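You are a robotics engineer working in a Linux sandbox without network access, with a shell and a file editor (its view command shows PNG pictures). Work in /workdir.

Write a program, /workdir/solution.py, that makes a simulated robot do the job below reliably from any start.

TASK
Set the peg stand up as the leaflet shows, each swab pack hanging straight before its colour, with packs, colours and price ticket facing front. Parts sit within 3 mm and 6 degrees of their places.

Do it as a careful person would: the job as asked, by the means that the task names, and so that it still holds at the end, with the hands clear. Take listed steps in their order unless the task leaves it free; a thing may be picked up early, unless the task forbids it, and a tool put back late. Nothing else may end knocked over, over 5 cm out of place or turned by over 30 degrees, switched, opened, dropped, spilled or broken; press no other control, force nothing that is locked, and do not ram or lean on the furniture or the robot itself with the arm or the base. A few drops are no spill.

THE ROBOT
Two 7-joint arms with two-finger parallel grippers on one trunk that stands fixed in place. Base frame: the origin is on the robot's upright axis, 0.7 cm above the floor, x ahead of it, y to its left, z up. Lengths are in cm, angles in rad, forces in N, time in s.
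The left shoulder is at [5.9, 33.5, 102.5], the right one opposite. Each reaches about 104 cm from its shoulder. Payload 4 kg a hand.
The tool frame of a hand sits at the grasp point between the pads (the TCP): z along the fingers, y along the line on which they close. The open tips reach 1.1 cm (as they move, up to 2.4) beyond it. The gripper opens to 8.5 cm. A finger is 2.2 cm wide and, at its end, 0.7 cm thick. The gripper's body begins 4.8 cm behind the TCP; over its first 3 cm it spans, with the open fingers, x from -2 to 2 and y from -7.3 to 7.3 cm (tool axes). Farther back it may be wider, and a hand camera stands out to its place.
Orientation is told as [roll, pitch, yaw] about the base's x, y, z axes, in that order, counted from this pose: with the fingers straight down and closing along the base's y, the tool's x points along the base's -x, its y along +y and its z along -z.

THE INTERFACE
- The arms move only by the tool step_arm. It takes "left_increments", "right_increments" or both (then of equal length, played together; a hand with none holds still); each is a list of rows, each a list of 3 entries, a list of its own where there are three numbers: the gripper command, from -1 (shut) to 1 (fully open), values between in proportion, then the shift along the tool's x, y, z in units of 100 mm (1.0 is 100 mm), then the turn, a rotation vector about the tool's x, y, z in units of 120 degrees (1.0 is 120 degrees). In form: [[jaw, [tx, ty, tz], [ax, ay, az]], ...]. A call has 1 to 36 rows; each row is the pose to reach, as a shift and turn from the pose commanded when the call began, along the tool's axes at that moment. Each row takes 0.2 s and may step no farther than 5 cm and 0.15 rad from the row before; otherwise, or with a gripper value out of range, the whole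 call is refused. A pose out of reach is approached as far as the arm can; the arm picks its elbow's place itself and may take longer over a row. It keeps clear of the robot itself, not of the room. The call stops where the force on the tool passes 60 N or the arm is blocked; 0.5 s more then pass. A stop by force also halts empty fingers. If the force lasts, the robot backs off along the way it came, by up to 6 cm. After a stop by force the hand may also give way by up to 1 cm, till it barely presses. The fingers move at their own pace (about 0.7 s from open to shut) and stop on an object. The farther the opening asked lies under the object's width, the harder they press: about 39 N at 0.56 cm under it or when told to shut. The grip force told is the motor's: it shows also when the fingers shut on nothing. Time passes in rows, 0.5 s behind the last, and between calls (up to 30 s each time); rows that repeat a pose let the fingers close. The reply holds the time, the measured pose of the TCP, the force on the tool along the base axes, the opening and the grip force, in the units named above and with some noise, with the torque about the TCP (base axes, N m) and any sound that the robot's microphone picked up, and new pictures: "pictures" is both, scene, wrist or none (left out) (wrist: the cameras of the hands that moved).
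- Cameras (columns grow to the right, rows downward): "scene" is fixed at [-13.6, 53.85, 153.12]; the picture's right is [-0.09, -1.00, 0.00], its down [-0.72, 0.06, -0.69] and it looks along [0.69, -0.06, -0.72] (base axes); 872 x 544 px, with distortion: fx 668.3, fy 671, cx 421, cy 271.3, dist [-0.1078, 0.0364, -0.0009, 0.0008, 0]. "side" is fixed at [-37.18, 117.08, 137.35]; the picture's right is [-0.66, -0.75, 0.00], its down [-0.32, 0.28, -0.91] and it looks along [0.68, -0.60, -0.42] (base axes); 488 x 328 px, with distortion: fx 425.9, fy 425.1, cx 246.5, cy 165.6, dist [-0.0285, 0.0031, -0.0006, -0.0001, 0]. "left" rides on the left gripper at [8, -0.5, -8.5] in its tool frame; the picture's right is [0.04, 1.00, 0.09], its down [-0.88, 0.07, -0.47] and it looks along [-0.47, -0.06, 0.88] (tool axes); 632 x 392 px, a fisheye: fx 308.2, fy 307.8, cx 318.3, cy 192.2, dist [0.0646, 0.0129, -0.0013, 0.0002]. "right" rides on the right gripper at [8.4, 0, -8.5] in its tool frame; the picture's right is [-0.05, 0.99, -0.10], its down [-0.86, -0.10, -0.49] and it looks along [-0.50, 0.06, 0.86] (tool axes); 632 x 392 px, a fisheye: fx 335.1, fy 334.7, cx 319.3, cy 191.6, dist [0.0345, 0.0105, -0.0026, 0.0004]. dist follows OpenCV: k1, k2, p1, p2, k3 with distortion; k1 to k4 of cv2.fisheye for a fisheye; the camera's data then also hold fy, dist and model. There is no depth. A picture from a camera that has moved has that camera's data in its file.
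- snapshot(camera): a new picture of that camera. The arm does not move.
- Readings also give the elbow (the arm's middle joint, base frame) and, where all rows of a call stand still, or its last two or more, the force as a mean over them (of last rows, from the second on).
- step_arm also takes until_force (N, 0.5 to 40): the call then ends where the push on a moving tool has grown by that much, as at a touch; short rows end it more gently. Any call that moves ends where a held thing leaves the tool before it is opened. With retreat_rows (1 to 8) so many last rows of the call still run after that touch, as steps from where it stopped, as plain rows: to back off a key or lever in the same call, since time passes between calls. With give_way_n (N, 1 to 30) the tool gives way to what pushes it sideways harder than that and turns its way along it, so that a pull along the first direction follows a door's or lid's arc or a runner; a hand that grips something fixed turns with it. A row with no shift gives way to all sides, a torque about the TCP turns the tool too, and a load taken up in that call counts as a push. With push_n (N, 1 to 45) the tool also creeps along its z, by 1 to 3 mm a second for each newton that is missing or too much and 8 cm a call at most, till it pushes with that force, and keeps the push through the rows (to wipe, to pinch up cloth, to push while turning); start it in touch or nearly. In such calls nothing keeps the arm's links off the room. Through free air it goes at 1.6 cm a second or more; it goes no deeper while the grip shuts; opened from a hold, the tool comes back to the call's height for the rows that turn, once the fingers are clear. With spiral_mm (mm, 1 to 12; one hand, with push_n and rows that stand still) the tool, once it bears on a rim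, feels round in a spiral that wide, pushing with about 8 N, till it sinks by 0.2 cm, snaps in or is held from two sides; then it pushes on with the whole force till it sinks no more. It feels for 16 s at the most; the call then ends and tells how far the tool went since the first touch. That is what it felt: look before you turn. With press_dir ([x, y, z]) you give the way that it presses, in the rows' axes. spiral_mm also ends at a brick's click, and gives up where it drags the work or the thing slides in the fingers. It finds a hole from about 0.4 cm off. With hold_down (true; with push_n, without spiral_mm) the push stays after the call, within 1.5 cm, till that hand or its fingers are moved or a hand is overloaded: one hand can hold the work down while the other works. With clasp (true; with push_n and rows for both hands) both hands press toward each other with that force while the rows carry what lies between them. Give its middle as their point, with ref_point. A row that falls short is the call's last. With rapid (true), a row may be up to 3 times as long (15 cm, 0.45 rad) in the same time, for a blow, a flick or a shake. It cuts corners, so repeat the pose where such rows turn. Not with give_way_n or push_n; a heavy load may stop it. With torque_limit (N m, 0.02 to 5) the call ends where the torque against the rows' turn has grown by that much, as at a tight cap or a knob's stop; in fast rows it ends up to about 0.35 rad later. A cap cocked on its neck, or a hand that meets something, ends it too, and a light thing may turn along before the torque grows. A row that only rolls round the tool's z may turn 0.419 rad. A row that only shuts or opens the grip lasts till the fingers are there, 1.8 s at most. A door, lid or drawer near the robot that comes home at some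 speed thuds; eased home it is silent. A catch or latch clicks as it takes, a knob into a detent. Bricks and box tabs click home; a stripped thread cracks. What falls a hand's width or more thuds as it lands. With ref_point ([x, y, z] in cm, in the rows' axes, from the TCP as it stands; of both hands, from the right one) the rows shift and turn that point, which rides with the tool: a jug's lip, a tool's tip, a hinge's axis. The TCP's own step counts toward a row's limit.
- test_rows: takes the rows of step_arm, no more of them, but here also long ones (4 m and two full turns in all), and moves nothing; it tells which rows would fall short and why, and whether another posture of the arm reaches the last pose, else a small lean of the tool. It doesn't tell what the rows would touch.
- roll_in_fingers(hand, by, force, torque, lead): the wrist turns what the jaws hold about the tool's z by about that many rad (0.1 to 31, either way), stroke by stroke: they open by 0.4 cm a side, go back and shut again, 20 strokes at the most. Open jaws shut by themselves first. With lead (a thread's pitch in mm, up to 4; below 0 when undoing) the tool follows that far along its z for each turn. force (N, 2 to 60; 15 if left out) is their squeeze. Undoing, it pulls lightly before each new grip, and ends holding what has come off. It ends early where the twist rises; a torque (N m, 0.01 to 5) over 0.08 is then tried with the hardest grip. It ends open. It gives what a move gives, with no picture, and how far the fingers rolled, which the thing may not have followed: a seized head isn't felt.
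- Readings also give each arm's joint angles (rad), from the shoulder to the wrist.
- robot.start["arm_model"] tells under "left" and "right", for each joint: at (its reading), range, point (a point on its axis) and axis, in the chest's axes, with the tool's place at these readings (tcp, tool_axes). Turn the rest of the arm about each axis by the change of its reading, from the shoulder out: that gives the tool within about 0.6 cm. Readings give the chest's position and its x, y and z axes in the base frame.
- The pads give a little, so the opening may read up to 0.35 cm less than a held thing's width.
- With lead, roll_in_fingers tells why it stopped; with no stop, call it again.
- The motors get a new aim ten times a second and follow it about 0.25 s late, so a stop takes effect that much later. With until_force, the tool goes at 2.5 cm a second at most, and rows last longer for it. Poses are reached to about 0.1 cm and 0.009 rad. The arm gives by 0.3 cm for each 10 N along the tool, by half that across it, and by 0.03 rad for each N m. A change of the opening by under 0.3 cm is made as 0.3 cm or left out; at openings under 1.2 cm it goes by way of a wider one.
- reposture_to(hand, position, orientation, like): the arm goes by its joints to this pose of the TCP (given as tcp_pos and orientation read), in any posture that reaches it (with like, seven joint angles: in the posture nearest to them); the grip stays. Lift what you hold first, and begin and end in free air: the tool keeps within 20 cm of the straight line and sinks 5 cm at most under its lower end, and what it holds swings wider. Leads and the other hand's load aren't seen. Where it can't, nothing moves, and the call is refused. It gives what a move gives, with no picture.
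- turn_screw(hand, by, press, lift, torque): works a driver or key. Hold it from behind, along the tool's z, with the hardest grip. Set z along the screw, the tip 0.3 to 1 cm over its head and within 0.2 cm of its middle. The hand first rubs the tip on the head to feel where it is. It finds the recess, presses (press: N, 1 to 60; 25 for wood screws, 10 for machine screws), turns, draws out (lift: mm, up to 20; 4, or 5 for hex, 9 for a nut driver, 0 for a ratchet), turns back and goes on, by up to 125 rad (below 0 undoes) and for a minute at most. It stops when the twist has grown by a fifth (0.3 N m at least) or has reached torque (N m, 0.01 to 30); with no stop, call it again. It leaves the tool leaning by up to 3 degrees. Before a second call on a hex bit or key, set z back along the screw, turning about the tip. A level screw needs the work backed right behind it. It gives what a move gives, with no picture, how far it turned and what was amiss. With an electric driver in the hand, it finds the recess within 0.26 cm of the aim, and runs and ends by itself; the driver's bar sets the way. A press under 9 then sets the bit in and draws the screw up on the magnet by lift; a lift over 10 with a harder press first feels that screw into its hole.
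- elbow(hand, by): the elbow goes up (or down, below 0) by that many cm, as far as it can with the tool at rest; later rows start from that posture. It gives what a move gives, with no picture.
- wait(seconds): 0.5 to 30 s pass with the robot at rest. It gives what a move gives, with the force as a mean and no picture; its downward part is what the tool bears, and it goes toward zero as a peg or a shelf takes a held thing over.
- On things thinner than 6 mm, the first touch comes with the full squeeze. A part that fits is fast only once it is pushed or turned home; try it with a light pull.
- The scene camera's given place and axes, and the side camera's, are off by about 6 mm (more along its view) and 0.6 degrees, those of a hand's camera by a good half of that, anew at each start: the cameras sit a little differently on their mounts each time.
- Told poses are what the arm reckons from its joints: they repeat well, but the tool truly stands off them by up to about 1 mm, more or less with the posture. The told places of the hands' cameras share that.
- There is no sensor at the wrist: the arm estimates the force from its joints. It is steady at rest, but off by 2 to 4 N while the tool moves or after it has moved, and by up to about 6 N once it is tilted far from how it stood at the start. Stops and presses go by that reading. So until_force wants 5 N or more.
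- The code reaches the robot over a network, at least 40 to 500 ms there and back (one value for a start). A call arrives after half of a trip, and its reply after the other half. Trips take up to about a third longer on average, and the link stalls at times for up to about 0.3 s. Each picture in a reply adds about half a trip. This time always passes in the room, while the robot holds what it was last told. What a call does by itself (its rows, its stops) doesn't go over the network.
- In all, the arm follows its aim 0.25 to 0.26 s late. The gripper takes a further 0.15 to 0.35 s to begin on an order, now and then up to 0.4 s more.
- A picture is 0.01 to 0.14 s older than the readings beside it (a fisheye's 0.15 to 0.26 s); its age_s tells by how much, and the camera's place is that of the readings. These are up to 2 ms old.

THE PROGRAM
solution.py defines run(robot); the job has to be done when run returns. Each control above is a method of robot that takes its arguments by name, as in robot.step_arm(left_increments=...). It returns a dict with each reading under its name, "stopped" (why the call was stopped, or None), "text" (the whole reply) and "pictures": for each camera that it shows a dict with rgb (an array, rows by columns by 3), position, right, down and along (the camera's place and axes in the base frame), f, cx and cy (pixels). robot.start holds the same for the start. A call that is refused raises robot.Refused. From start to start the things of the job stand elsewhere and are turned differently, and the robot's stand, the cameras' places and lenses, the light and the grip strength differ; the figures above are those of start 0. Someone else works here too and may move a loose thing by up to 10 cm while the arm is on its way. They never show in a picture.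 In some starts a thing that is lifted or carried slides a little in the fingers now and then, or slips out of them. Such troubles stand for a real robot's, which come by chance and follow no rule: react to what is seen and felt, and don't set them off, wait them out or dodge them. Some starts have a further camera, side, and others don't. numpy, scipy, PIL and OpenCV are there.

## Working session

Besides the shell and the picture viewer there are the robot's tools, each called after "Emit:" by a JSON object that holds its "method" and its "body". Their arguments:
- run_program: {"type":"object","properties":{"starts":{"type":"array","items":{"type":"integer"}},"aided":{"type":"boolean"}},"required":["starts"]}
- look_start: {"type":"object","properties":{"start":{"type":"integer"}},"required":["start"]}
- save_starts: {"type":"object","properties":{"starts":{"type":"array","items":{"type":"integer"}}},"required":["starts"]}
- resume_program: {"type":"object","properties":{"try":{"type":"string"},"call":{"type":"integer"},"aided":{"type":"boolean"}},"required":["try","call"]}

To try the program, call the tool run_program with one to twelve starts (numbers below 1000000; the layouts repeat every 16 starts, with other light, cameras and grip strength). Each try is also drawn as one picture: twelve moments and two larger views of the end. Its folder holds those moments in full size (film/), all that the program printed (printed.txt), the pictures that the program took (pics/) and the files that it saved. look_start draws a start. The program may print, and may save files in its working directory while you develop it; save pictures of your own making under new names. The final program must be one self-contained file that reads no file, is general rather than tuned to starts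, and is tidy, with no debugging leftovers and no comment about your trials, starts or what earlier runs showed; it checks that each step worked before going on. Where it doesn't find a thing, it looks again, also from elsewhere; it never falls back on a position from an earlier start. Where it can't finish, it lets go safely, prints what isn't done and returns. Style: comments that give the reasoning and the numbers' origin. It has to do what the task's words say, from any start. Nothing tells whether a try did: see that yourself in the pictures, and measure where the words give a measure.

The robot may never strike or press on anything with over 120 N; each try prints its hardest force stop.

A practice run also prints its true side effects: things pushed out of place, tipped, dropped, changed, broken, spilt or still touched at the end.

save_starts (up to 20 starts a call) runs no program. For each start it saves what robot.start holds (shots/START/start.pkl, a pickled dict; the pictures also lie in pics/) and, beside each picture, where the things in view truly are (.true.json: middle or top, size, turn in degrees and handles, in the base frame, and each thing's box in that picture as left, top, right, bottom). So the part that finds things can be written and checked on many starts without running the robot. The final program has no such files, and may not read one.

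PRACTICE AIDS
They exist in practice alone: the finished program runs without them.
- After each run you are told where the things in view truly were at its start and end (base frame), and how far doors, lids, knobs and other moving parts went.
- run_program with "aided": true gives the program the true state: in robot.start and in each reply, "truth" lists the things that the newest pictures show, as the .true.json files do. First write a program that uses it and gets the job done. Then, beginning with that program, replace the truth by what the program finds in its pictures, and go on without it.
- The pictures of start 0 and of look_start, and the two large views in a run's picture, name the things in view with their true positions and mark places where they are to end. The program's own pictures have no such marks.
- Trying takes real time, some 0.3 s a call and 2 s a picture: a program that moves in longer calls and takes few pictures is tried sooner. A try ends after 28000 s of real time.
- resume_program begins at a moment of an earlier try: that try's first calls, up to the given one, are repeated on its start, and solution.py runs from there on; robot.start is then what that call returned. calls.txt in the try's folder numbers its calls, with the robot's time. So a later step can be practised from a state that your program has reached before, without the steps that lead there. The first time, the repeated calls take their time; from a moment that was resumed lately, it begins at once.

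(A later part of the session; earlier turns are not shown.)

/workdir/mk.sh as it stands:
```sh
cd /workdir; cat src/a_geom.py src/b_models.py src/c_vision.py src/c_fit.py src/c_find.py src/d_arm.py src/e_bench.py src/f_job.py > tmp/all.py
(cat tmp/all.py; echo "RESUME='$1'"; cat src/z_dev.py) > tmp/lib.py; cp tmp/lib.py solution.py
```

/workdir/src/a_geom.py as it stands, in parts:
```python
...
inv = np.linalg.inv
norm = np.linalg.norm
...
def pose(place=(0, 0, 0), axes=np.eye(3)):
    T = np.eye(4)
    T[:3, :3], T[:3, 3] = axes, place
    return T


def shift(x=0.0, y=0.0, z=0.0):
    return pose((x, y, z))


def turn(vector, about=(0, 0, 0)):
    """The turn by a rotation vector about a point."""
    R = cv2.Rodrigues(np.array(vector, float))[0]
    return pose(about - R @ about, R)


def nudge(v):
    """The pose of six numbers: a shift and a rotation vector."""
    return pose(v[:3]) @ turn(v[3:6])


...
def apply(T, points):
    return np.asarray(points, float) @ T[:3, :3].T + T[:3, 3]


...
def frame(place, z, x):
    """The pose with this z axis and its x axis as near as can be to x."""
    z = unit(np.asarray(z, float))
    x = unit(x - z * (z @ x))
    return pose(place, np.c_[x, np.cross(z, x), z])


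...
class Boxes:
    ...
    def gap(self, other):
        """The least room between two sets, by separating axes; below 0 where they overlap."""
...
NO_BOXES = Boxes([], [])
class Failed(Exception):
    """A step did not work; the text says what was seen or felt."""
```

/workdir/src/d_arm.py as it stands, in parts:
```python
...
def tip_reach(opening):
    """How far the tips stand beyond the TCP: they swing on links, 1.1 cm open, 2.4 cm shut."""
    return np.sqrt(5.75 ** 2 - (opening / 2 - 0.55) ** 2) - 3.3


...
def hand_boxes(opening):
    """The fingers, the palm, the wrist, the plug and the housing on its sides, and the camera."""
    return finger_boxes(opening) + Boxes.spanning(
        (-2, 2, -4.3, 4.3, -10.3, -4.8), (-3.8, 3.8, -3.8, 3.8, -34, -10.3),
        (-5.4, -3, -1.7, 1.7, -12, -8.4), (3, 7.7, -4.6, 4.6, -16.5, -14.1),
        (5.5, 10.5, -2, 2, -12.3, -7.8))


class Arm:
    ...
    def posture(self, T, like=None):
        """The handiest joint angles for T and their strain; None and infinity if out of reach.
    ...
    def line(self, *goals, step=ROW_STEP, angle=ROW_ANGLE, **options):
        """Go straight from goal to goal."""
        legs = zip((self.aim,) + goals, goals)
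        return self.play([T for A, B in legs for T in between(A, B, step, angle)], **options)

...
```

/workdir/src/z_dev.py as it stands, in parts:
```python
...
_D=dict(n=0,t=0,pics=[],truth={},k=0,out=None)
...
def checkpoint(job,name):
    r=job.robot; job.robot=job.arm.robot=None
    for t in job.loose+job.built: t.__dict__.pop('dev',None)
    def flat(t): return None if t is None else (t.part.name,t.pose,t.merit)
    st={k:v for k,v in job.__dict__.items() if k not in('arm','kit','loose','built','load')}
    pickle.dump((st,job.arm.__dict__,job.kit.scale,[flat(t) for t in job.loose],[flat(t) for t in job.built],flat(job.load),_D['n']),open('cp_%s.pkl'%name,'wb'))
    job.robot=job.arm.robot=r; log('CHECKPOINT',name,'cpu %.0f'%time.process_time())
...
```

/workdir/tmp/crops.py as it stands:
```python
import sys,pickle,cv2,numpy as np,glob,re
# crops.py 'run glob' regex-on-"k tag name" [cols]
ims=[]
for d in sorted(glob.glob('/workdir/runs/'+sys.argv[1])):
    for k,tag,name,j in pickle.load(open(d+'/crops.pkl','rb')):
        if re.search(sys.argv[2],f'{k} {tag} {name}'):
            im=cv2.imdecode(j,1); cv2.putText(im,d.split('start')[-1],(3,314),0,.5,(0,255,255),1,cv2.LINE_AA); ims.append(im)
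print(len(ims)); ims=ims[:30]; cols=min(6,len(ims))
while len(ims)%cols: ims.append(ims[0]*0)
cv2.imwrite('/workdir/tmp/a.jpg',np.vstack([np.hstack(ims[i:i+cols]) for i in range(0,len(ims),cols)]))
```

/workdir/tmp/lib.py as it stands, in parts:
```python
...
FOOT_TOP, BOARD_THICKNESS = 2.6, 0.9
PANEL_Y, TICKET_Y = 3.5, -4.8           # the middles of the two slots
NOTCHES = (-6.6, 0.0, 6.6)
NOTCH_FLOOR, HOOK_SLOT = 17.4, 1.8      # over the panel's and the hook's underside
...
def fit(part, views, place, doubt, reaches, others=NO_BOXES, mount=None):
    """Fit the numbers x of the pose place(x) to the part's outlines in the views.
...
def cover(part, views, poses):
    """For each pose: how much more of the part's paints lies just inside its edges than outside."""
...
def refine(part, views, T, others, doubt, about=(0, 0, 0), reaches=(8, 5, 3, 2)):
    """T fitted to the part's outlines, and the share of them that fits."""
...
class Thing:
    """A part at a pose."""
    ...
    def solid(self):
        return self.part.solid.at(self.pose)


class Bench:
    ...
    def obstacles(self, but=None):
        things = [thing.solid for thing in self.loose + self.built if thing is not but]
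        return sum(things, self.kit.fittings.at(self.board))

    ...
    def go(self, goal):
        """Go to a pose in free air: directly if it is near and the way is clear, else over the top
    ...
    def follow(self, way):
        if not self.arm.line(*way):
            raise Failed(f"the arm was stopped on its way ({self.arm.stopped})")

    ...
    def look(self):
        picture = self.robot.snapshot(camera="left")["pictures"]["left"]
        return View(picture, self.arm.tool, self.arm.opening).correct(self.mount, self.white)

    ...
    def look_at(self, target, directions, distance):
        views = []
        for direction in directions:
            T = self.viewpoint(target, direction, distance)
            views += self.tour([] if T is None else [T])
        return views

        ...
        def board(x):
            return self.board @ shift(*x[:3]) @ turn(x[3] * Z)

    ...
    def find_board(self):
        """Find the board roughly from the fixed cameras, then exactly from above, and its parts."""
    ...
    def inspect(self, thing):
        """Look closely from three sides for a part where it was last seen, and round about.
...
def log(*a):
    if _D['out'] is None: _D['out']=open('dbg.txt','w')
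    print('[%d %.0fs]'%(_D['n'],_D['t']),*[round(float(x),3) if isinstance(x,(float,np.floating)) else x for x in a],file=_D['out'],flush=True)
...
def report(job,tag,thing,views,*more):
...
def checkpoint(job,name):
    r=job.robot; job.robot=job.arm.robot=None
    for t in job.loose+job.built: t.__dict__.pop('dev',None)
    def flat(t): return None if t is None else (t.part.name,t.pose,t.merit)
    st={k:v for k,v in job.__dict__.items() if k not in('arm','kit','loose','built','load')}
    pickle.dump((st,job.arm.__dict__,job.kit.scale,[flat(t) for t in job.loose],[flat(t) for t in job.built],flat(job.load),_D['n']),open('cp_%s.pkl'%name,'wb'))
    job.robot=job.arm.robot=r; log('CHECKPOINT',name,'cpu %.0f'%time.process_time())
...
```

```bash
cd /workdir && ls runs/004_start4; python3 - <<'E'
import cv2,glob,numpy as np
fs=sorted(glob.glob('runs/004_start4/pics/0*_left.png'))
ims=[]
for f in fs:
    im=cv2.resize(cv2.imread(f),None,fx=.5,fy=.5); cv2.putText(im,f[-12:-9],(3,14),0,.5,(0,255,255),1); ims.append(im)
while len(ims)%6: ims.append(ims[0]*0)
cv2.imwrite('tmp/a.jpg',np.vstack([np.hstack(ims[i:i+6]) for i in range(0,len(ims),6)]))
E
```

```text
calls.txt
film
film.png
log.pkl
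pics
printed.txt
solution.py
```

View /workdir/tmp/a.jpg

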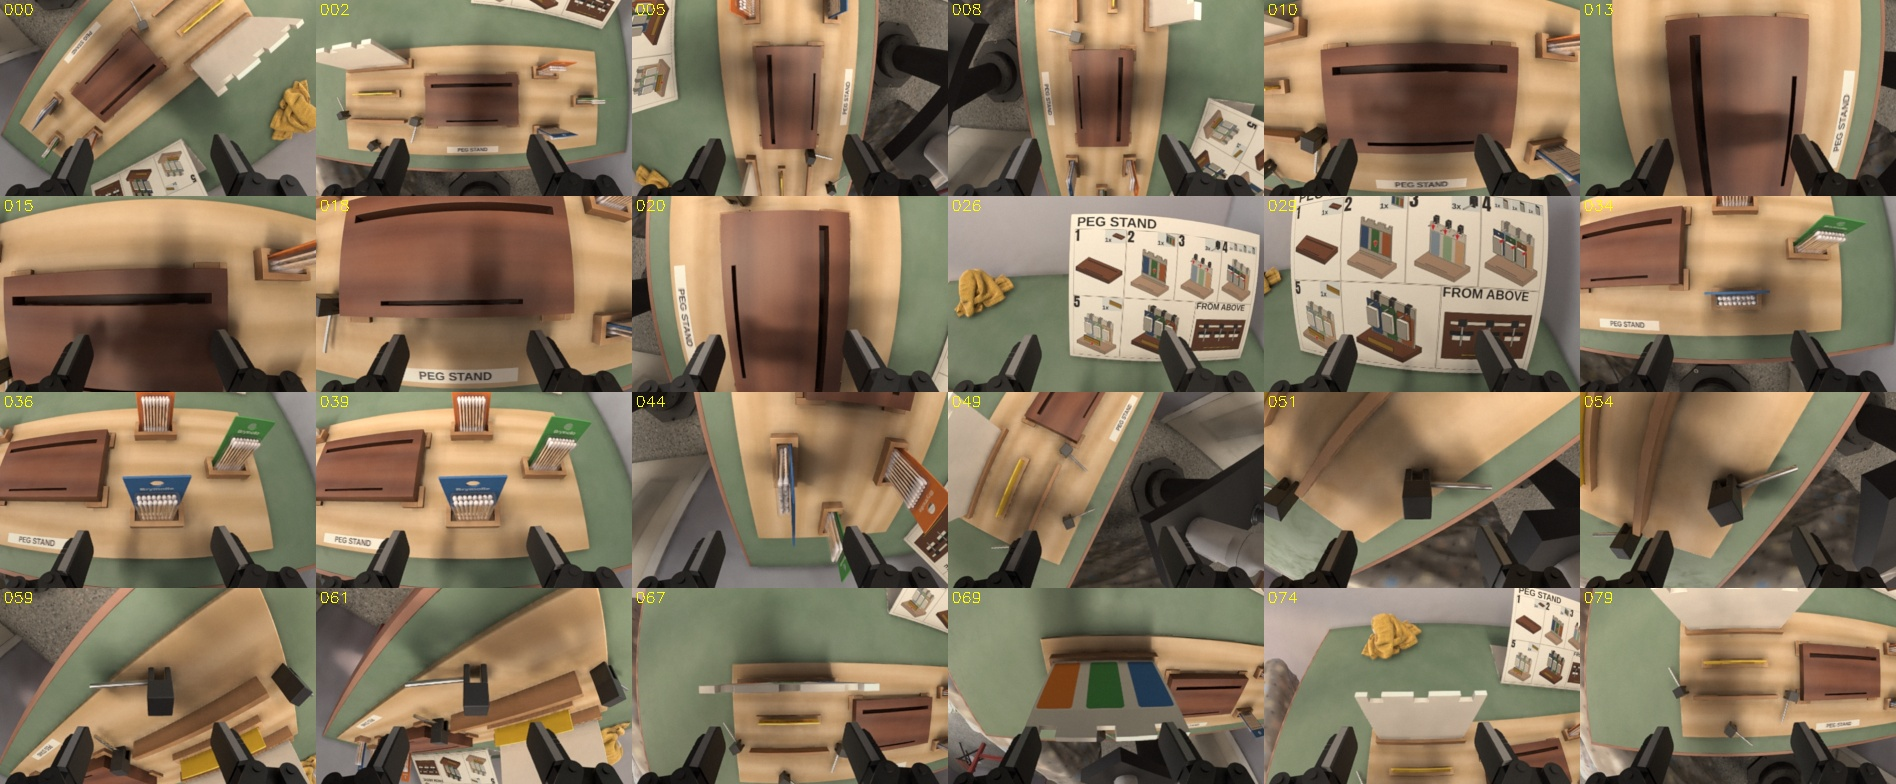

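```bash
cd /workdir && python3 - <<'E'
import cv2,glob,numpy as np
r=lambda n:cv2.imread(f'runs/004_start4/pics/{n:03d}_left.png')
a=cv2.resize(r(29)[0:350,60:570],None,fx=2.2,fy=2.2,interpolation=cv2.INTER_CUBIC)
b=cv2.resize(r(61)[120:260,160:370],(577,385),interpolation=cv2.INTER_CUBIC)
c=cv2.resize(r(36)[150:290,210:420],(577,385),interpolation=cv2.INTER_CUBIC)
cv2.imwrite('tmp/a.jpg',np.hstack([a,np.vstack([b,c])]))
E
```

```text
(no output)
```

View /workdir/tmp/a.jpg

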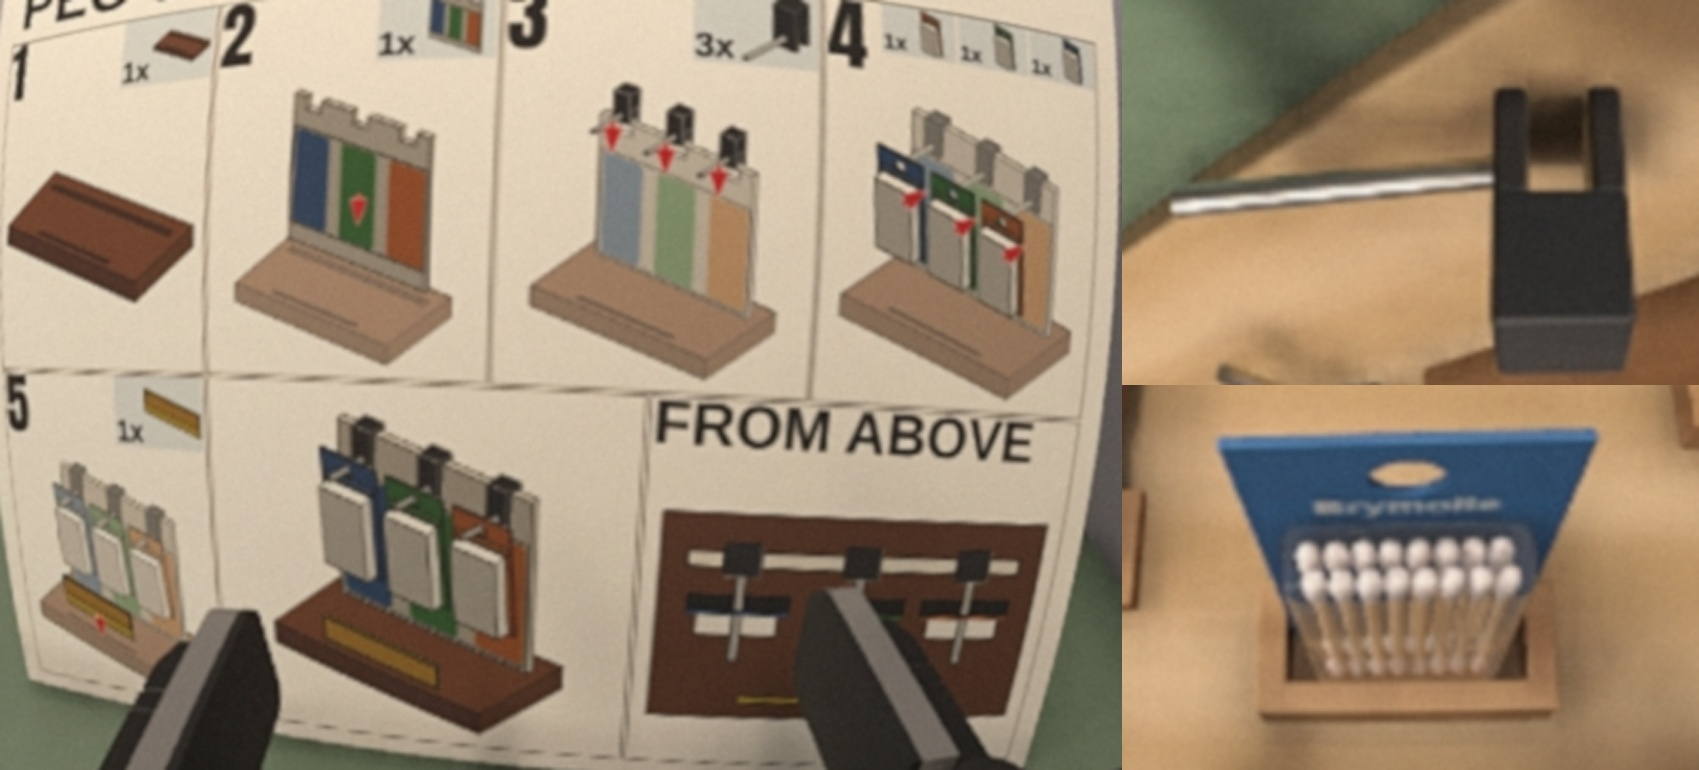

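```bash
cd /workdir && cat > src/f_job.py <<'E'
# ---------------------------------------------------------------- taking and holding

SPARE = 2.0     # the jaws come to a part this much wider than it is
BACK = 5.0      # and from this far back along the fingers


class Grasp:
    """A way to hold a part: the tool's pose in the part's frame and the width between the pads."""

    def __init__(self, tips, fingers, camera, width, cost=0.0, squeeze=0.8):
        self.pose = frame(tips, fingers, camera) @ shift(z=-tip_reach(width))
        self.width, self.cost, self.shut = width, cost, max(width - squeeze, 0)


def grasps(part, scale):
    """The ways to hold a part. A lean is the fingers' angle from the part's own downward."""
    def leaning(side, degrees):
        return -Z * np.cos(np.radians(degrees)) - side * np.sin(np.radians(degrees))

    wide, thick, high = part.size
    if part.name.endswith("pack"):
        return [Grasp((0, -1.45, high - 5.7), leaning(-Y, 12), Y, 4.4 * scale, squeeze=0.3)]
    if part.name == "panel":
        return [Grasp((wide / 2 - 6) * side + (high - 3.4) * Z, -Z, side, thick) for side in (X, -X)]
    found = []
    for side, camera in itertools.product((X, -X), (1, -1)):
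        if part.name == "ticket":
            found += [Grasp((wide / 2 - 1.5) * side + (high - 1.3) * Z, leaning(side, lean), camera * (side - Z), thick,
                            0.5 * (camera > 0)) for lean in (45, 55, 65)]
        else:
            found += [Grasp(-past * side + up * Z, leaning(side, lean), camera * (side - Z), thick, lean / 40)
                      for lean, past, up in ((0, 0, 1.65), (45, -0.1, 1.75), (60, 0.2, 2.3), (90, 0.65, 2.6))]
    return found


class Handler(Bench):
    """Takes parts, watches them in the fingers and lets them go."""

    def effort(self, T, grasp, but=None):
        """How awkward it is to have a part at T in this grasp; infinite if it can't be done."""
        tools = [T @ grasp.pose @ shift(z=-back) for back in (0, BACK)]
        if tools[0][2, 2] > 0.1:
            return np.inf
        strain = max(self.arm.posture(tool)[1] for tool in tools)
        if strain > 5:
            return np.inf
        around = self.obstacles(but) + (self.kit.leaflet + self.kit.ground).at(self.board)
        room = min(hand_boxes(grasp.width + SPARE / 2).at(tool).gap(around) for tool in tools)
        return strain + 0.5 / room if room > 0.12 else np.inf

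    def take(self, thing, views, grasp):
        arm, part = self.arm, thing.part
        tool = thing.pose @ grasp.pose
        around = self.obstacles(thing)
        spare = max((SPARE, 0.75 * SPARE, SPARE / 2),
                    key=lambda s: min(hand_boxes(grasp.width + s).at(tool).gap(around), s / 2))
        arm.grip(grasp.width + spare)
        self.go(tool @ shift(z=-BACK))
        view = self.look()
        T, share = refine(part, [view], thing.pose, around, (0.15,) * 3 + (0.01,) * 3, part.middle)
        report(self, "hover", Thing(part, T), [view], share, cover(part, [view], T[None]), spare)  #dev
        if not arm.line(tool, until_force=10):
            raise Failed(f"the fingers met something on their way to the {part.name}")
        arm.grip(grasp.shut)
        log("gripped", arm.opening, grasp.width, arm.force)  #dev
        if abs(arm.opening - grasp.width + 0.1) > 0.4:
            raise Failed(f"the fingers did not close on the {part.name}")
        self.loose.remove(thing)
        self.load, self.grasp = Thing(part, inv(grasp.pose)), grasp
        if not arm.line(shift(z=3) @ arm.aim, until_force=20):
            raise Failed(f"the {part.name} did not lift freely")
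        self.check_load()

    def check_load(self):
        """See how the load lies in the fingers. It can only slide and turn along the pads."""
        view, load = self.look(), self.load

        def place(x):
            return view.tool @ nudge(x) @ load.pose

        x, share = fit(load.part, [view], place, (0.3, 0.04, 0.3, 0.003, 0.05, 0.003), (12, 8, 5, 3, 2), self.obstacles())
        report(self, "load", Thing(load.part, place(x)), [view], share, x, cover(load.part, [view], place(x)[None]), self.arm.opening)  #dev
        load.pose = nudge(x) @ load.pose
        return view

    def holding(self, T):
        """The tool's pose with the load at T."""
        return T @ inv(self.load.pose)

    def release(self):
        arm = self.arm
        thing = Thing(self.load.part, arm.tool @ self.load.pose)
        arm.grip(self.grasp.width + 1.2)
        self.load = None
        self.follow([arm.aim @ shift(z=-BACK)])
        return thing


# ---------------------------------------------------------------- the job

PANEL_DEPTH, TICKET_DEPTH = 1.9, 1.3


class Job(Handler):

    def fetch(self, name, goals):
        things = [thing for thing in self.loose if thing.part.name == name]
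        thing, views = self.inspect(min(things, key=lambda thing: round(thing.pose[2, 2])))
        if name != "hook":
            if (thing.pose[:3, 1] @ self.board[:3, 1] > 0) != name.endswith("pack"):
                thing.pose = thing.pose @ turn(np.pi * Z)
        plans = [(grasp.cost + self.effort(thing.pose, grasp, thing) + self.effort(goal, grasp, thing), grasp, i)
                 for grasp in grasps(thing.part, self.kit.scale) for i, goal in enumerate(goals)]
        log("plans", np.array([p[0] for p in plans]))  #dev
        cost, grasp, i = min(plans, key=lambda plan: plan[0])
        if not np.isfinite(cost):
            raise Failed("no grasp")
        self.take(thing, views, grasp)
        return i

    def seat(self, base, home, doubt, shoulder, depth, rise):
        """Lower the load into its place: home is its pose in the frame of the base."""
        arm, part = self.arm, self.load.part
        grip = inv(self.load.pose)
        side = np.sign(grip[0, 3] + 0.01 * grip[0, 0])
        if part.name == "hook":
            side = -side
        corner = (side * part.size[0] / 2, 0, shoulder)
        tilt = turn(side * rise / part.size[0] * Y, corner)

        def at(x, y, z, tilted=True):
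            return self.holding(base.pose @ home @ shift(side * x, y, depth + z) @ (tilt if tilted else np.eye(4)))

        inset = 0.4 * rise
        self.go(at(-inset, 0, shoulder + 3))
        self.check_load()
        for y in (0, 0.05, -0.05, 0.1, -0.1, 0.15, -0.15, 0.2, -0.2):
            self.follow([at(-inset, 0, shoulder + 0.7)])
            view = self.check_load()
            T, share = refine(base.part, [view], base.pose, self.load.solid.at(view.tool) + sum((t.solid for t in self.loose + self.built if t is not base), NO_BOXES), doubt, reaches=(6, 4, 3, 2))
            report(self, "base", Thing(base.part, T), [view], share)  #dev
            base.pose = T
            self.follow([at(-inset, y, shoulder + 0.4)])
            went = arm.line(at(-inset, y, -rise / 2), step=0.2, until_force=6)
            log("peck", y, went, apply(inv(base.pose @ home) @ arm.tool @ self.load.pose, corner) - corner - depth * Z, arm.force @ self.board[:3, :3])  #dev
            if went:
                break
        else:
            raise Failed(f"the {part.name} did not go in")
        arm.line(at(0.08, y, -rise / 2), step=0.15)
        log("slid", apply(inv(base.pose @ home) @ arm.tool @ self.load.pose, corner) - corner - depth * Z, arm.force @ self.board[:3, :3])  #dev
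        arm.line(at(0.08, y, -rise / 2, False), step=0.2, angle=0.04, until_force=10)
        log("upright", apply(inv(base.pose @ home) @ arm.tool @ self.load.pose, corner) - corner - depth * Z, arm.force @ self.board[:3, :3])  #dev
        arm.line(at(0, y, -depth - 0.6, False), step=0.2, until_force=12)
        log("home", apply(inv(base.pose @ home) @ arm.tool @ self.load.pose, corner) - corner - depth * Z, arm.force @ self.board[:3, :3])  #dev
        self.check_load()
        thing = self.release()
        self.built.append(thing)
        return thing

    def review(self, thing, doubt):
        target = apply(thing.pose, 0.8 * thing.part.size[2] * Z)
        views = self.look_at(target, [self.board[:3, :3] @ d for d in ((-0.5, -0.5, 1), (0.5, -0.5, 1), (0, 0, 1))], 18)
        thing.pose, share = refine(thing.part, views, thing.pose, self.obstacles(thing), doubt)
        report(self, "review", thing, views, share)  #dev

    def run(self):
        if self.board is None:
            self.find_board()
            checkpoint(self, "board")  #dev
        k = self.kit.scale
        done = lambda: len(self.built)
        if done() < 1:
            home = shift(0, PANEL_Y * k, (FOOT_TOP - PANEL_DEPTH) * k)
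            self.fetch("panel", [self.board @ home])
            thing = self.seat(Thing(self.kit.foot, self.board), home, (0.1, 0.1, 0.01, 1e-4, 1e-4, 0.003), 0, PANEL_DEPTH * k, 1.0)
            self.review(thing, (0.1, 0.05, 0.3, 0.02, 0.005, 0.005))
            checkpoint(self, "panel")  #dev
        panel = self.built[0]
        while done() < 4:
            homes = [shift(x * k, 0, (NOTCH_FLOOR - HOOK_SLOT) * k) for x in NOTCHES]
            homes = [H for H in homes if all(norm((panel.pose @ H - t.pose)[:3, 3]) > 2 for t in self.built)]
            i = self.fetch("hook", [panel.pose @ H for H in homes])
            thing = self.seat(panel, homes[i], (0.02, 0.02, 0.02, 0.01, 1e-4, 0.003), HOOK_SLOT * k, 1.6 * k, 0.5)
            self.review(thing, (0.1, 0.3, 0.3, 0.04, 0.02, 0.03))
            checkpoint(self, "hook%d" % (done() - 1))  #dev
            break
E
sh mk.sh; python3 -c "import solution"
```

```text
(no output)
```

Emit:
{"method": "run_program", "body": {"starts": [0], "aided": true}}

```text
start 0: the program crashed; ended at 114 s after 60 calls; force stops 0; side effects: none; picture: runs/009_start0/film.png
truly, at the start (base frame, cm): back panel middle [43.6, 68.6, 81.6], turned 131.0 degrees; peg hook middle [32.4, 43.4, 74.1], turned -29.0 degrees; blue swab pack middle [59.1, 24.1, 77.7], turned -49.0 degrees; peg hook middle [30.5, 68.1, 74.1], turned 130.0 degrees; green swab pack middle [72.3, 20.5, 77.7], turned -49.0 degrees; peg hook middle [51.3, 26.4, 74.1], turned 63.0 degrees; orange swab pack middle [70.3, 34.0, 77.7], turned -49.0 degrees; price ticket middle [38.0, 63.7, 74.1], turned 131.0 degrees; stand foot middle [52.8, 43.7, 73.5], turned -49.0 degrees; peg stand board middle [52.8, 43.7, 73.0], turned -49.0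 degrees
truly, at the end (base frame, cm): back panel middle [55.5, 46.0, 82.2], turned -49.0 degrees; peg hook middle [32.4, 43.4, 74.1], turned -29.0 degrees; blue swab pack middle [59.1, 24.1, 77.7], turned -49.0 degrees; peg hook middle [30.5, 68.1, 74.1], turned 130.0 degrees; green swab pack middle [72.3, 20.5, 77.7], turned -49.0 degrees; peg hook middle [51.3, 26.4, 74.1], turned 63.0 degrees; orange swab pack middle [70.3, 34.0, 77.7], turned -49.0 degrees; price ticket middle [38.0, 63.7, 74.1], turned 131.0 degrees; stand foot middle [52.8, 43.7, 73.5], turned -49.0 degrees; peg stand board middle [52.8, 43.7, 73.0], turned -49.0 degrees; peg stand leaflet middle [89.6, 58.0, 84.5], turned -54.0 degrees
Traceback (most recent call last):
  File "solution.py", line 1120, in run
    try: job.run()
         ~~~~~~~^^
  File "solution.py", line 1060, in run
    checkpoint(self, "panel")  #dev
    ~~~~~~~~~~^^^^^^^^^^^^^^^
  File "solution.py", line 1112, in checkpoint
    pickle.dump((st,job.arm.__dict__,job.kit.scale,[flat(t) for t in job.loose],[flat(t) for t in job.built],flat(job.load),_D['n']),open('cp_%s.pkl'%name,'wb'))
    ~~~~~~~~~~~^^^^^^^^^^^^^^^^^^^^^^^^^^^^^^^^^^^^^^^^^^^^^^^^^^^^^^^^^^^^^^^^^^^^^^^^^^^^^^^^^^^^^^^^^^^^^^^^^^^^^^^^^^^^^^^^^^^^^^^^^^^^^^^^^^^^^^^^^^^^^^^^^^
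_pickle.PicklingError: Can't pickle <class '<run_path>.Grasp'>: import of module '<run_path>' failed

During handling of the above exception, another exception occurred:

Traceback (most recent call last):
  File "solution.py", line 1123, in run
    checkpoint(job,'end'); pickle.dump(_D['pics'],open('log.pkl','wb')); pickle.dump(_D.get('crops',[]),open('crops.pkl','wb'))
    ~~~~~~~~~~^^^^^^^^^^^
  File "solution.py", line 1112, in checkpoint
    pickle.dump((st,job.arm.__dict__,job.kit.scale,[flat(t) for t in job.loose],[flat(t) for t in job.built],flat(job.load),_D['n']),open('cp_%s.pkl'%name,'wb'))
    ~~~~~~~~~~~^^^^^^^^^^^^^^^^^^^^^^^^^^^^^^^^^^^^^^^^^^^^^^^^^^^^^^^^^^^^^^^^^^^^^^^^^^^^^^^^^^^^^^^^^^^^^^^^^^^^^^^^^^^^^^^^^^^^^^^^^^^^^^^^^^^^^^^^^^^^^^^^^^
_pickle.PicklingError: Can't pickle <class '<run_path>.Grasp'>: import of module '<run_path>' failed
```

```bash
cd /workdir && cut -c1-230 runs/009_start0/dbg.txt | sed -n 10,60p; ls runs/009_start0/pics | grep png | tr '\n' ' '
```

```text
[23 43s] foot [-0.041 -0.008 -0.258 -0.    -0.    -0.315 -0.098  0.801 -0.008 -0.003  0.007] 0.866 0.987 [52.871 43.723 72.185] -48.726
[23 43s] CHECKPOINT board cpu 8
[24 47s] reposture [-0.096  0.452  0.798  1.555 -0.335  1.279 -1.909] [-0.619  0.381  0.     1.541  0.     1.219 -2.233] True
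[31 56s] #8 found panel m0.42 [-24.83   9.43   0.13] [   0.1   -0.  -180. ] 0.911 [np.float64(0.42), np.float64(0.42), np.float64(0.42)] ERR [-0.03 -0.01  0.09] yaw 131/131.0 tilt 0/0
[31 56s] plans [0.186 0.269]
[34 61s] #9 hover panel m1.00 [-24.91   9.4    0.14] [ -0.1   0.1 179.9] 1.0 [0.58] 2.0 ERR [-0.1  -0.03  0.09] yaw 131/131.0 tilt 0/0
[36 66s] gripped 0.79 0.789 [-0.7 -0.2  1.6]
[38 68s] #10 load panel m1.00 [-24.93   9.42   3.15] [  -0.2   -0.1 -179.8] 0.988 [0.023 0.01  0.019 0.003 0.002 0.001] [0.405] 0.79 ERR [-0.1  -0.01  0.11] yaw 131/131.0 tilt 0/0
[39 75s] reposture [-0.525  0.672 -0.777  1.051  0.489  1.613  0.714] [-0.164  0.567  0.     1.066  0.046  1.541  1.011] True
[42 79s] #11 load panel m1.00 [0.55 3.48 5.62] [ 0.1 -0.2 -0. ] 1.0 [-0.129  0.005  0.202 -0.     0.056 -0.001] [0.509] 0.79 ERR [-0.07  0.09  0.08] yaw -49/-49.0 tilt 0/0
[44 82s] #12 load panel m1.00 [-0.26  3.39  3.67] [ 0.1  3.  -0. ] 0.989 [ 0.006 -0.012  0.052  0.002  0.002  0.   ] [0.481] 0.79 ERR [-0.02  0.09  0.01] yaw -49/-49.0 tilt 3/3
[44 82s] #13 base foot m1.00 [0.04 0.05 0.  ] [-0. -0. -0.] 0.845 ERR [ 0.07  0.12 -0.03] yaw -49/-49.0 tilt 0/0
[46 85s] peck 0 True [-0.326  0.014 -0.528] [ 0.865 -0.227 -1.   ]
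[47 86s] slid [-0.021 -0.012 -0.622] [-2.098 -0.42  -1.6  ]
[48 88s] upright [ 0.03  -0.052 -0.611] [ 0.18   0.508 -2.5  ]
[49 91s]    >> stopped in row 10 (left hand): the force on the tool changed by as muc []
[49 91s] home [ 0.111  0.003 -1.829] [-1.25   0.698  1.3  ]
[50 91s] #14 load panel m1.00 [0.01 3.47 0.72] [0.  0.4 0. ] 0.979 [ 0.029  0.024  0.024  0.    -0.009  0.001] [0.467] 0.79 ERR [-0.03  0.06 -0.02] yaw -49/-49.0 tilt 0/1
[53 100s] reposture [ 0.291  0.471  0.712  1.574 -0.318  1.218 -1.873] [-0.18   0.414  0.     1.559 -0.     1.169 -2.169] True
[60 114s] #15 review panel m1.00 [0.01 3.48 0.75] [0.2 0.1 0. ] 0.843 ERR [ 0.   -0.03  0.11] yaw -49/-49.0 tilt 0/0
[60 114s] Traceback (most recent call last):
  File "solution.py", line 1120, in run
    try: job.run()
         ~~~~~~~^^
  File "solution.py", line 1060, in run
    checkpoint(self, "panel")  #dev
    ~~~~~~~~~~^^^^^^^^^^^^^^^
  File "solution.py", line 1112, in checkpoint
    pickle.dump((st,job.arm.__dict__,job.kit.scale,[flat(t) for t in job.loose],[flat(t) for t in job.built],flat(job.load),_D['n']),open('cp_%s.pkl'%name,'wb'))
    ~~~~~~~~~~~^^^^^^^^^^^^^^^^^^^^^^^^^^^^^^^^^^^^^^^^^^^^^^^^^^^^^^^^^^^^^^^^^^^^^^^^^^^^^^^^^^^^^^^^^^^^^^^^^^^^^^^^^^^^^^^^^^^^^^^^^^^^^^^^^^^^^^^^^^^^^^^^^^
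_pickle.PicklingError: Can't pickle <class '<run_path>.Grasp'>: import of module '<run_path>' failed

000_left.png 000_right.png 000_scene.png 000_side.png 002_left.png 005_left.png 007_left.png 011_left.png 013_left.png 016_left.png 019_left.png 021_left.png 024_left.png 026_left.png 029_left.png 034_left.png 036_left.png 039_left.png 043_left.png 048_left.png 053_left.png 056_left.png 063_left.png 071_left.png 074_left.png 076_left.png 
```

View /workdir/runs/009_start0/film.png

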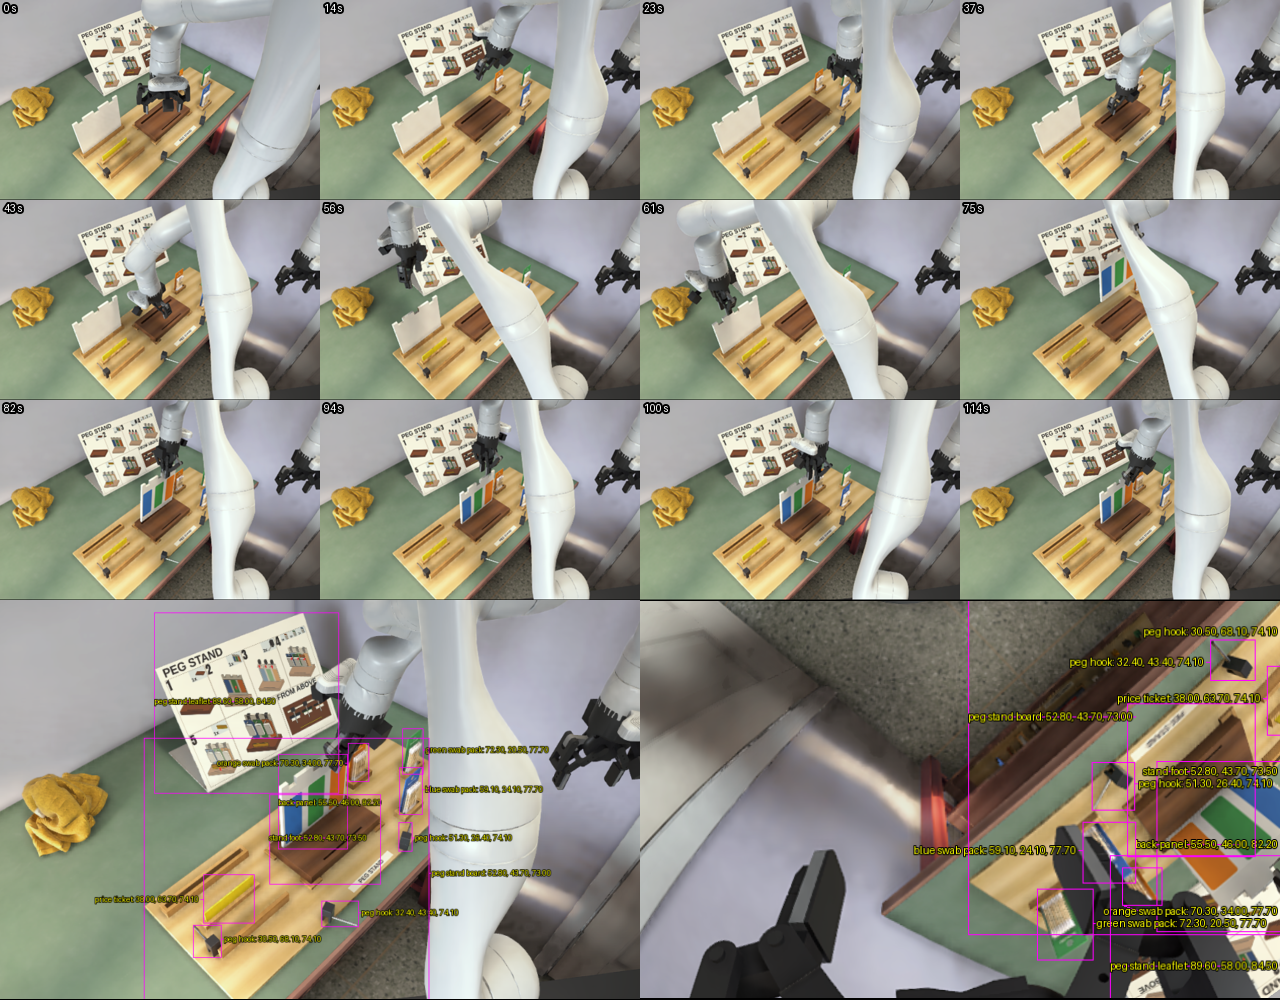

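```bash
cd /workdir && python3 - <<'E'
import re
s=open('src/z_dev.py').read()
s=s.replace("if k not in('arm','kit','loose','built','load')}","if k not in('arm','kit','loose','built','load','grasp')}")
s=s.replace("checkpoint(job,'end'); pickle.dump(_D['pics'],open('log.pkl','wb')); pickle.dump(_D.get('crops',[]),open('crops.pkl','wb'))","pickle.dump(_D['pics'],open('log.pkl','wb')); pickle.dump(_D.get('crops',[]),open('crops.pkl','wb')); checkpoint(job,'end')")
open('src/z_dev.py','w').write(s)
import cv2,numpy as np
r=lambda n:cv2.imread(f'runs/009_start0/pics/{n:03d}_left.png')
ims=[r(n) for n in (39,43,48,53,56,63)]
cv2.imwrite('tmp/a.jpg',np.vstack([np.hstack(ims[:3]),np.hstack(ims[3:])]))
E
sed -i 's/PANEL_DEPTH, TICKET_DEPTH = 1.9, 1.3/PANEL_DEPTH, TICKET_DEPTH = 2.0, 1.3/' src/f_job.py; sh mk.sh /workdir/runs/009_start0/cp_board.pkl
```

```text
(no output)
```

View /workdir/tmp/a.jpg

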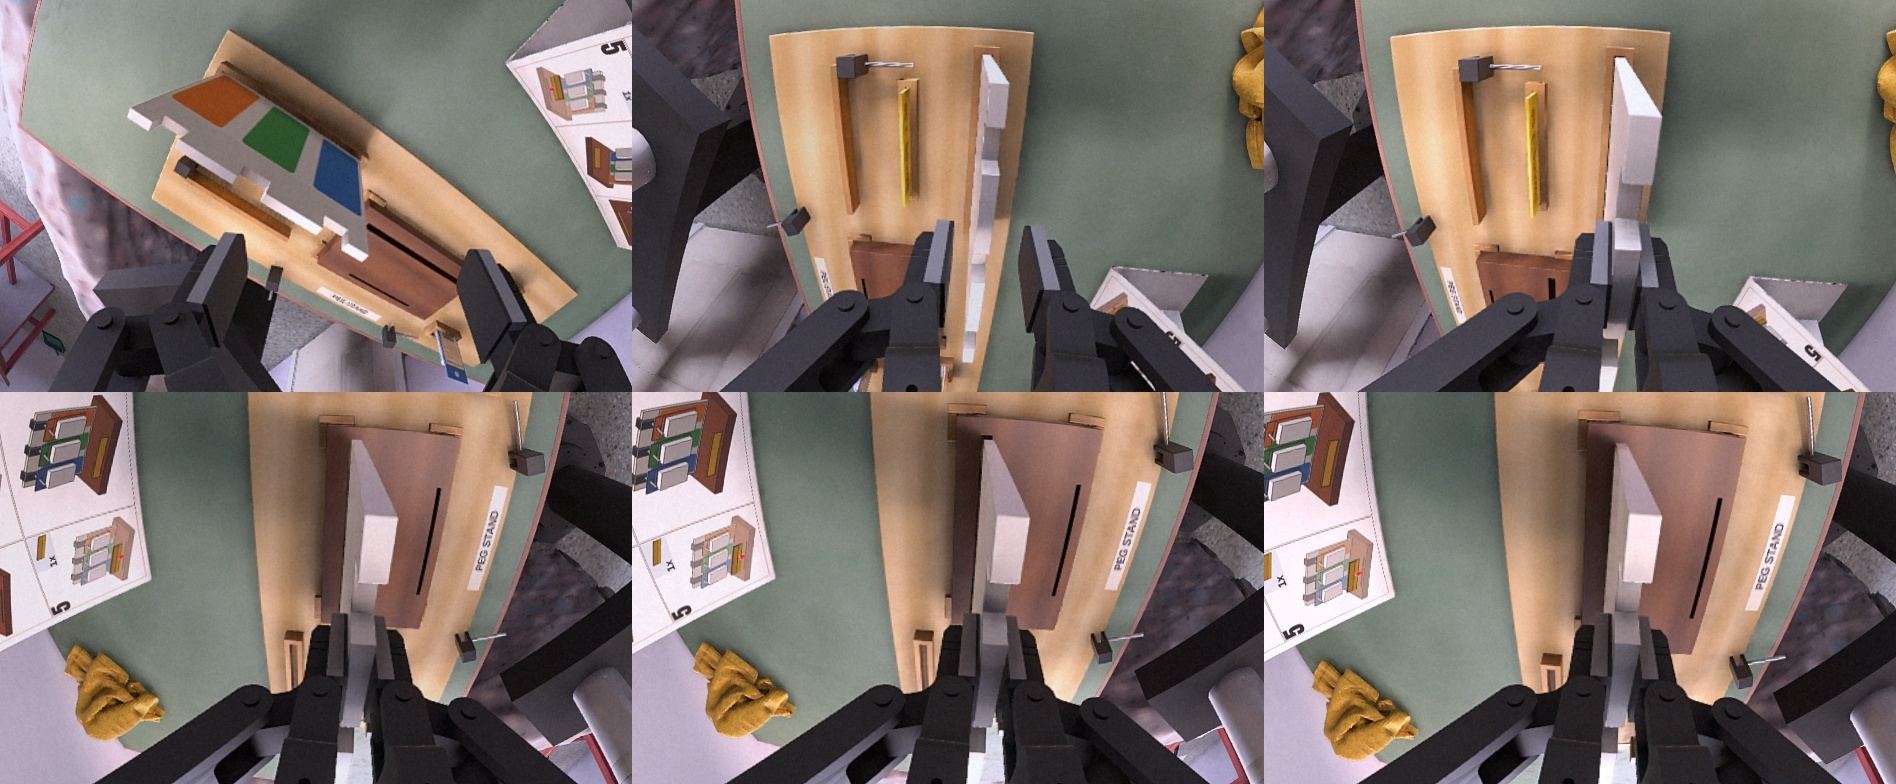

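Emit:
{"method": "resume_program", "body": {"try": "009_start0", "call": 23, "aided": true}}

```text
start 0: the program ran to its end; ended at 173 s after 72 calls; force stops 0; side effects: none; picture: runs/010_start0/film.png
truly, at the start (base frame, cm): back panel middle [43.6, 68.6, 81.6], turned 131.0 degrees; peg hook middle [32.4, 43.4, 74.1], turned -29.0 degrees; blue swab pack middle [59.1, 24.1, 77.7], turned -49.0 degrees; peg hook middle [30.5, 68.1, 74.1], turned 130.0 degrees; green swab pack middle [72.3, 20.5, 77.7], turned -49.0 degrees; peg hook middle [51.3, 26.4, 74.1], turned 63.0 degrees; orange swab pack middle [70.3, 34.0, 77.7], turned -49.0 degrees; price ticket middle [38.0, 63.7, 74.1], turned 131.0 degrees; stand foot middle [52.8, 43.7, 73.5], turned -49.0 degrees; peg stand board middle [52.8, 43.7, 73.0], turned -49.0 degrees
truly, at the end (base frame, cm): back panel middle [55.4, 46.0, 82.2], turned -49.0 degrees; peg hook middle [32.4, 43.4, 74.1], turned -29.0 degrees; blue swab pack middle [59.1, 24.1, 77.7], turned -49.0 degrees; peg hook middle [30.5, 68.1, 74.1], turned 130.0 degrees; green swab pack middle [72.3, 20.5, 77.7], turned -49.0 degrees; peg hook middle [57.9, 39.4, 90.1], turned -48.0 degrees; orange swab pack middle [70.3, 34.0, 77.7], turned -49.0 degrees; price ticket middle [38.0, 63.7, 74.1], turned 131.0 degrees; stand foot middle [52.8, 43.7, 73.5], turned -49.0 degrees; peg stand board middle [52.8, 43.7, 73.0], turned -49.0 degrees; peg stand leaflet middle [89.6, 58.0, 84.5], turned -54.0 degrees
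```

```bash
cd /workdir && cut -c1-230 runs/010_start0/dbg.txt; python3 tmp/crops.py '010*' 'hook|base panel'
```

```text
[24 46s] reposture [-0.096  0.45   0.798  1.562 -0.335  1.272 -1.906] [-0.619  0.381  0.     1.541  0.     1.219 -2.233] True
[31 56s] #0 found panel m0.43 [-24.82   9.41   0.13] [-0.1 -0.   0.1] 0.931 [np.float64(0.43), np.float64(0.43), np.float64(0.43)] ERR [-0.01 -0.02  0.09] yaw -49/131.0 tilt 0/0
[31 56s] plans [0.187 0.27 ]
[34 61s] #1 hover panel m1.00 [-24.84   9.42   0.12] [ -0.2   0.1 179.9] 1.0 [0.576] 2.0 ERR [-0.05 -0.01  0.08] yaw 131/131.0 tilt 0/0
[36 66s] gripped 0.79 0.789 [ 0.4 -0.5  1.4]
[38 68s] #2 load panel m1.00 [-24.93   9.43   3.04] [  0.3   0.1 179.5] 0.988 [ 0.054 -0.003  0.063  0.001  0.003 -0.   ] [0.41] 0.79 ERR [-0.09  0.   -0.  ] yaw 131/131.0 tilt 0/0
[39 74s] reposture [-0.522  0.667 -0.768  1.058  0.48   1.611  0.731] [-0.163  0.565  0.     1.068  0.047  1.54   1.012] True
[42 78s] #3 load panel m1.00 [0.5  3.39 5.85] [ 0.  -0.2 -0.1] 0.977 [-0.071  0.03  -0.002  0.     0.056  0.001] [0.505] 0.79 ERR [-0.06  0.08  0.21] yaw -49/-49.0 tilt 0/0
[44 80s] #4 load panel m1.00 [-0.32  3.47  3.66] [ 0.3  2.7 -0.1] 0.977 [-0.025  0.008  0.095  0.002  0.003 -0.001] [0.488] 0.79 ERR [-0.06  0.08  0.01] yaw -49/-49.0 tilt 3/3
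[44 80s] #5 base foot m1.00 [0.06 0.05 0.  ] [-0.  0. -0.] 0.889 ERR [ 0.09  0.12 -0.02] yaw -49/-49.0 tilt 0/0
[46 83s] peck 0 True [-0.364 -0.024 -0.477] [-0.368 -0.874 -0.5  ]
[47 84s] slid [-0.025 -0.038 -0.541] [-2.362 -0.721 -1.4  ]
[48 86s] upright [ 0.03  -0.017 -0.454] [-1.591 -0.6   -1.9  ]
[49 89s]    >> stopped in row 11 (left hand): the force on the tool changed by as muc []
[49 89s] home [ 0.011 -0.02  -1.798] [-0.856  0.086  0.3  ]
[50 89s] #6 load panel m1.00 [0.02 3.5  0.62] [ 0. -0. -0.] 1.0 [ 0.004 -0.014  0.127  0.    -0.003  0.   ] [0.474] 0.79 ERR [-0.01  0.02 -0.02] yaw -49/-49.0 tilt 0/0
[53 98s] reposture [ 0.288  0.469  0.71   1.587 -0.321  1.204 -1.869] [-0.183  0.415  0.     1.562  0.     1.164 -2.168] True
[60 112s] #7 review panel m1.00 [0.03 3.49 0.73] [ 0.2  0.1 -0. ] 0.851 ERR [ 0.02 -0.02  0.09] yaw -49/-49.0 tilt 0/0
[60 112s] CHECKPOINT panel cpu 1
[66 121s] #8 found hook m0.32 [  9.77 -13.56  -0.03] [ -1.   -0.4 111.9] 0.712 [np.float64(0.32), np.float64(0.07), np.float64(0.04)] ERR [ 0.06 -0.02 -0.03] yaw 63/63.0 tilt 1/0
[66 121s] plans [0.878 0.869 0.863   inf   inf   inf   inf   inf   inf   inf   inf   inf 1.013 1.027 1.041   inf   inf   inf   inf   inf   inf   inf   inf   inf 1.013 1.027 1.041 3.016 3.247   inf   inf   inf   inf   inf   inf   i
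 0.878 0.869 0.863 3.301 3.519 3.559 3.876 4.1     inf   inf   inf   inf]
[69 129s] #9 hover hook m1.00 [  9.8  -13.61  -0.15] [ -1.1  -0.1 111.8] 0.885 [0.492] 2.0 ERR [ 0.09 -0.07 -0.16] yaw 63/63.0 tilt 1/0
[71 134s] gripped 1.87 1.855 [0.6 0.  0.6]
[73 136s] #10 load hook m1.00 [  9.82 -13.72   2.8 ] [ -2.2   0.2 112. ] 0.683 [-0.116  0.029  0.137 -0.001 -0.026  0.001] [0.281] 1.87 ERR [ 0.08 -0.   -0.1 ] yaw 63/63.0 tilt 2/0
[76 142s] #11 load hook m1.00 [ 7.25  3.43 22.89] [  0.3 -14.3   0.1] 0.603 [ 0.145 -0.032 -0.074  0.    -0.    -0.   ] [0.216] 1.87 ERR [-0.07  0.14 -0.02] yaw -49/-49.0 tilt 14/16
[78 143s] #12 load hook m1.00 [ 7.11  3.47 20.51] [  0.2 -13.7  -0.3] 0.656 [ 0.021 -0.013 -0.029  0.    -0.011 -0.   ] [0.22] 1.87 ERR [-0.13  0.11  0.01] yaw -49/-49.0 tilt 14/16
[78 143s] #13 base panel m1.00 [0.01 3.5  0.74] [0.  0.1 0.2] 0.974 ERR [0.   0.01 0.09] yaw -49/-49.0 tilt 0/0
[80 148s] peck 0 True [ 0.189  0.023 -0.231] [-0.319  0.546  1.   ]
[81 149s] slid [-0.111  0.023 -0.183] [ 1.862 -0.304  0.5  ]
[82 151s] upright [-0.105  0.015 -0.146] [-0.885 -0.554  0.1  ]
[83 154s] home [-0.058  0.085 -1.596] [-1.893 -1.399  9.6  ]
[84 154s] #14 load hook m1.00 [ 6.39  3.59 16.02] [0.2 1.7 0.2] 0.593 [ 0.006  0.006  0.073 -0.    -0.023  0.   ] [0.237] 1.87 ERR [-0.1   0.03 -0.03] yaw -49/-49.0 tilt 2/2
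[87 160s] reposture [-1.175  0.735 -1.051  1.52   0.11   1.25   1.63 ] [-0.65   0.506 -0.1    1.539 -0.441  1.344  2.131] True
[95 173s] #15 review hook m1.00 [ 6.41  3.52 16.07] [0.2 1.8 0.7] 0.68 ERR [-0.07  0.1   0.02] yaw -48/-48.0 tilt 2/0
[95 173s] CHECKPOINT hook1 cpu 4
[95 173s] CHECKPOINT end cpu 4
12
```

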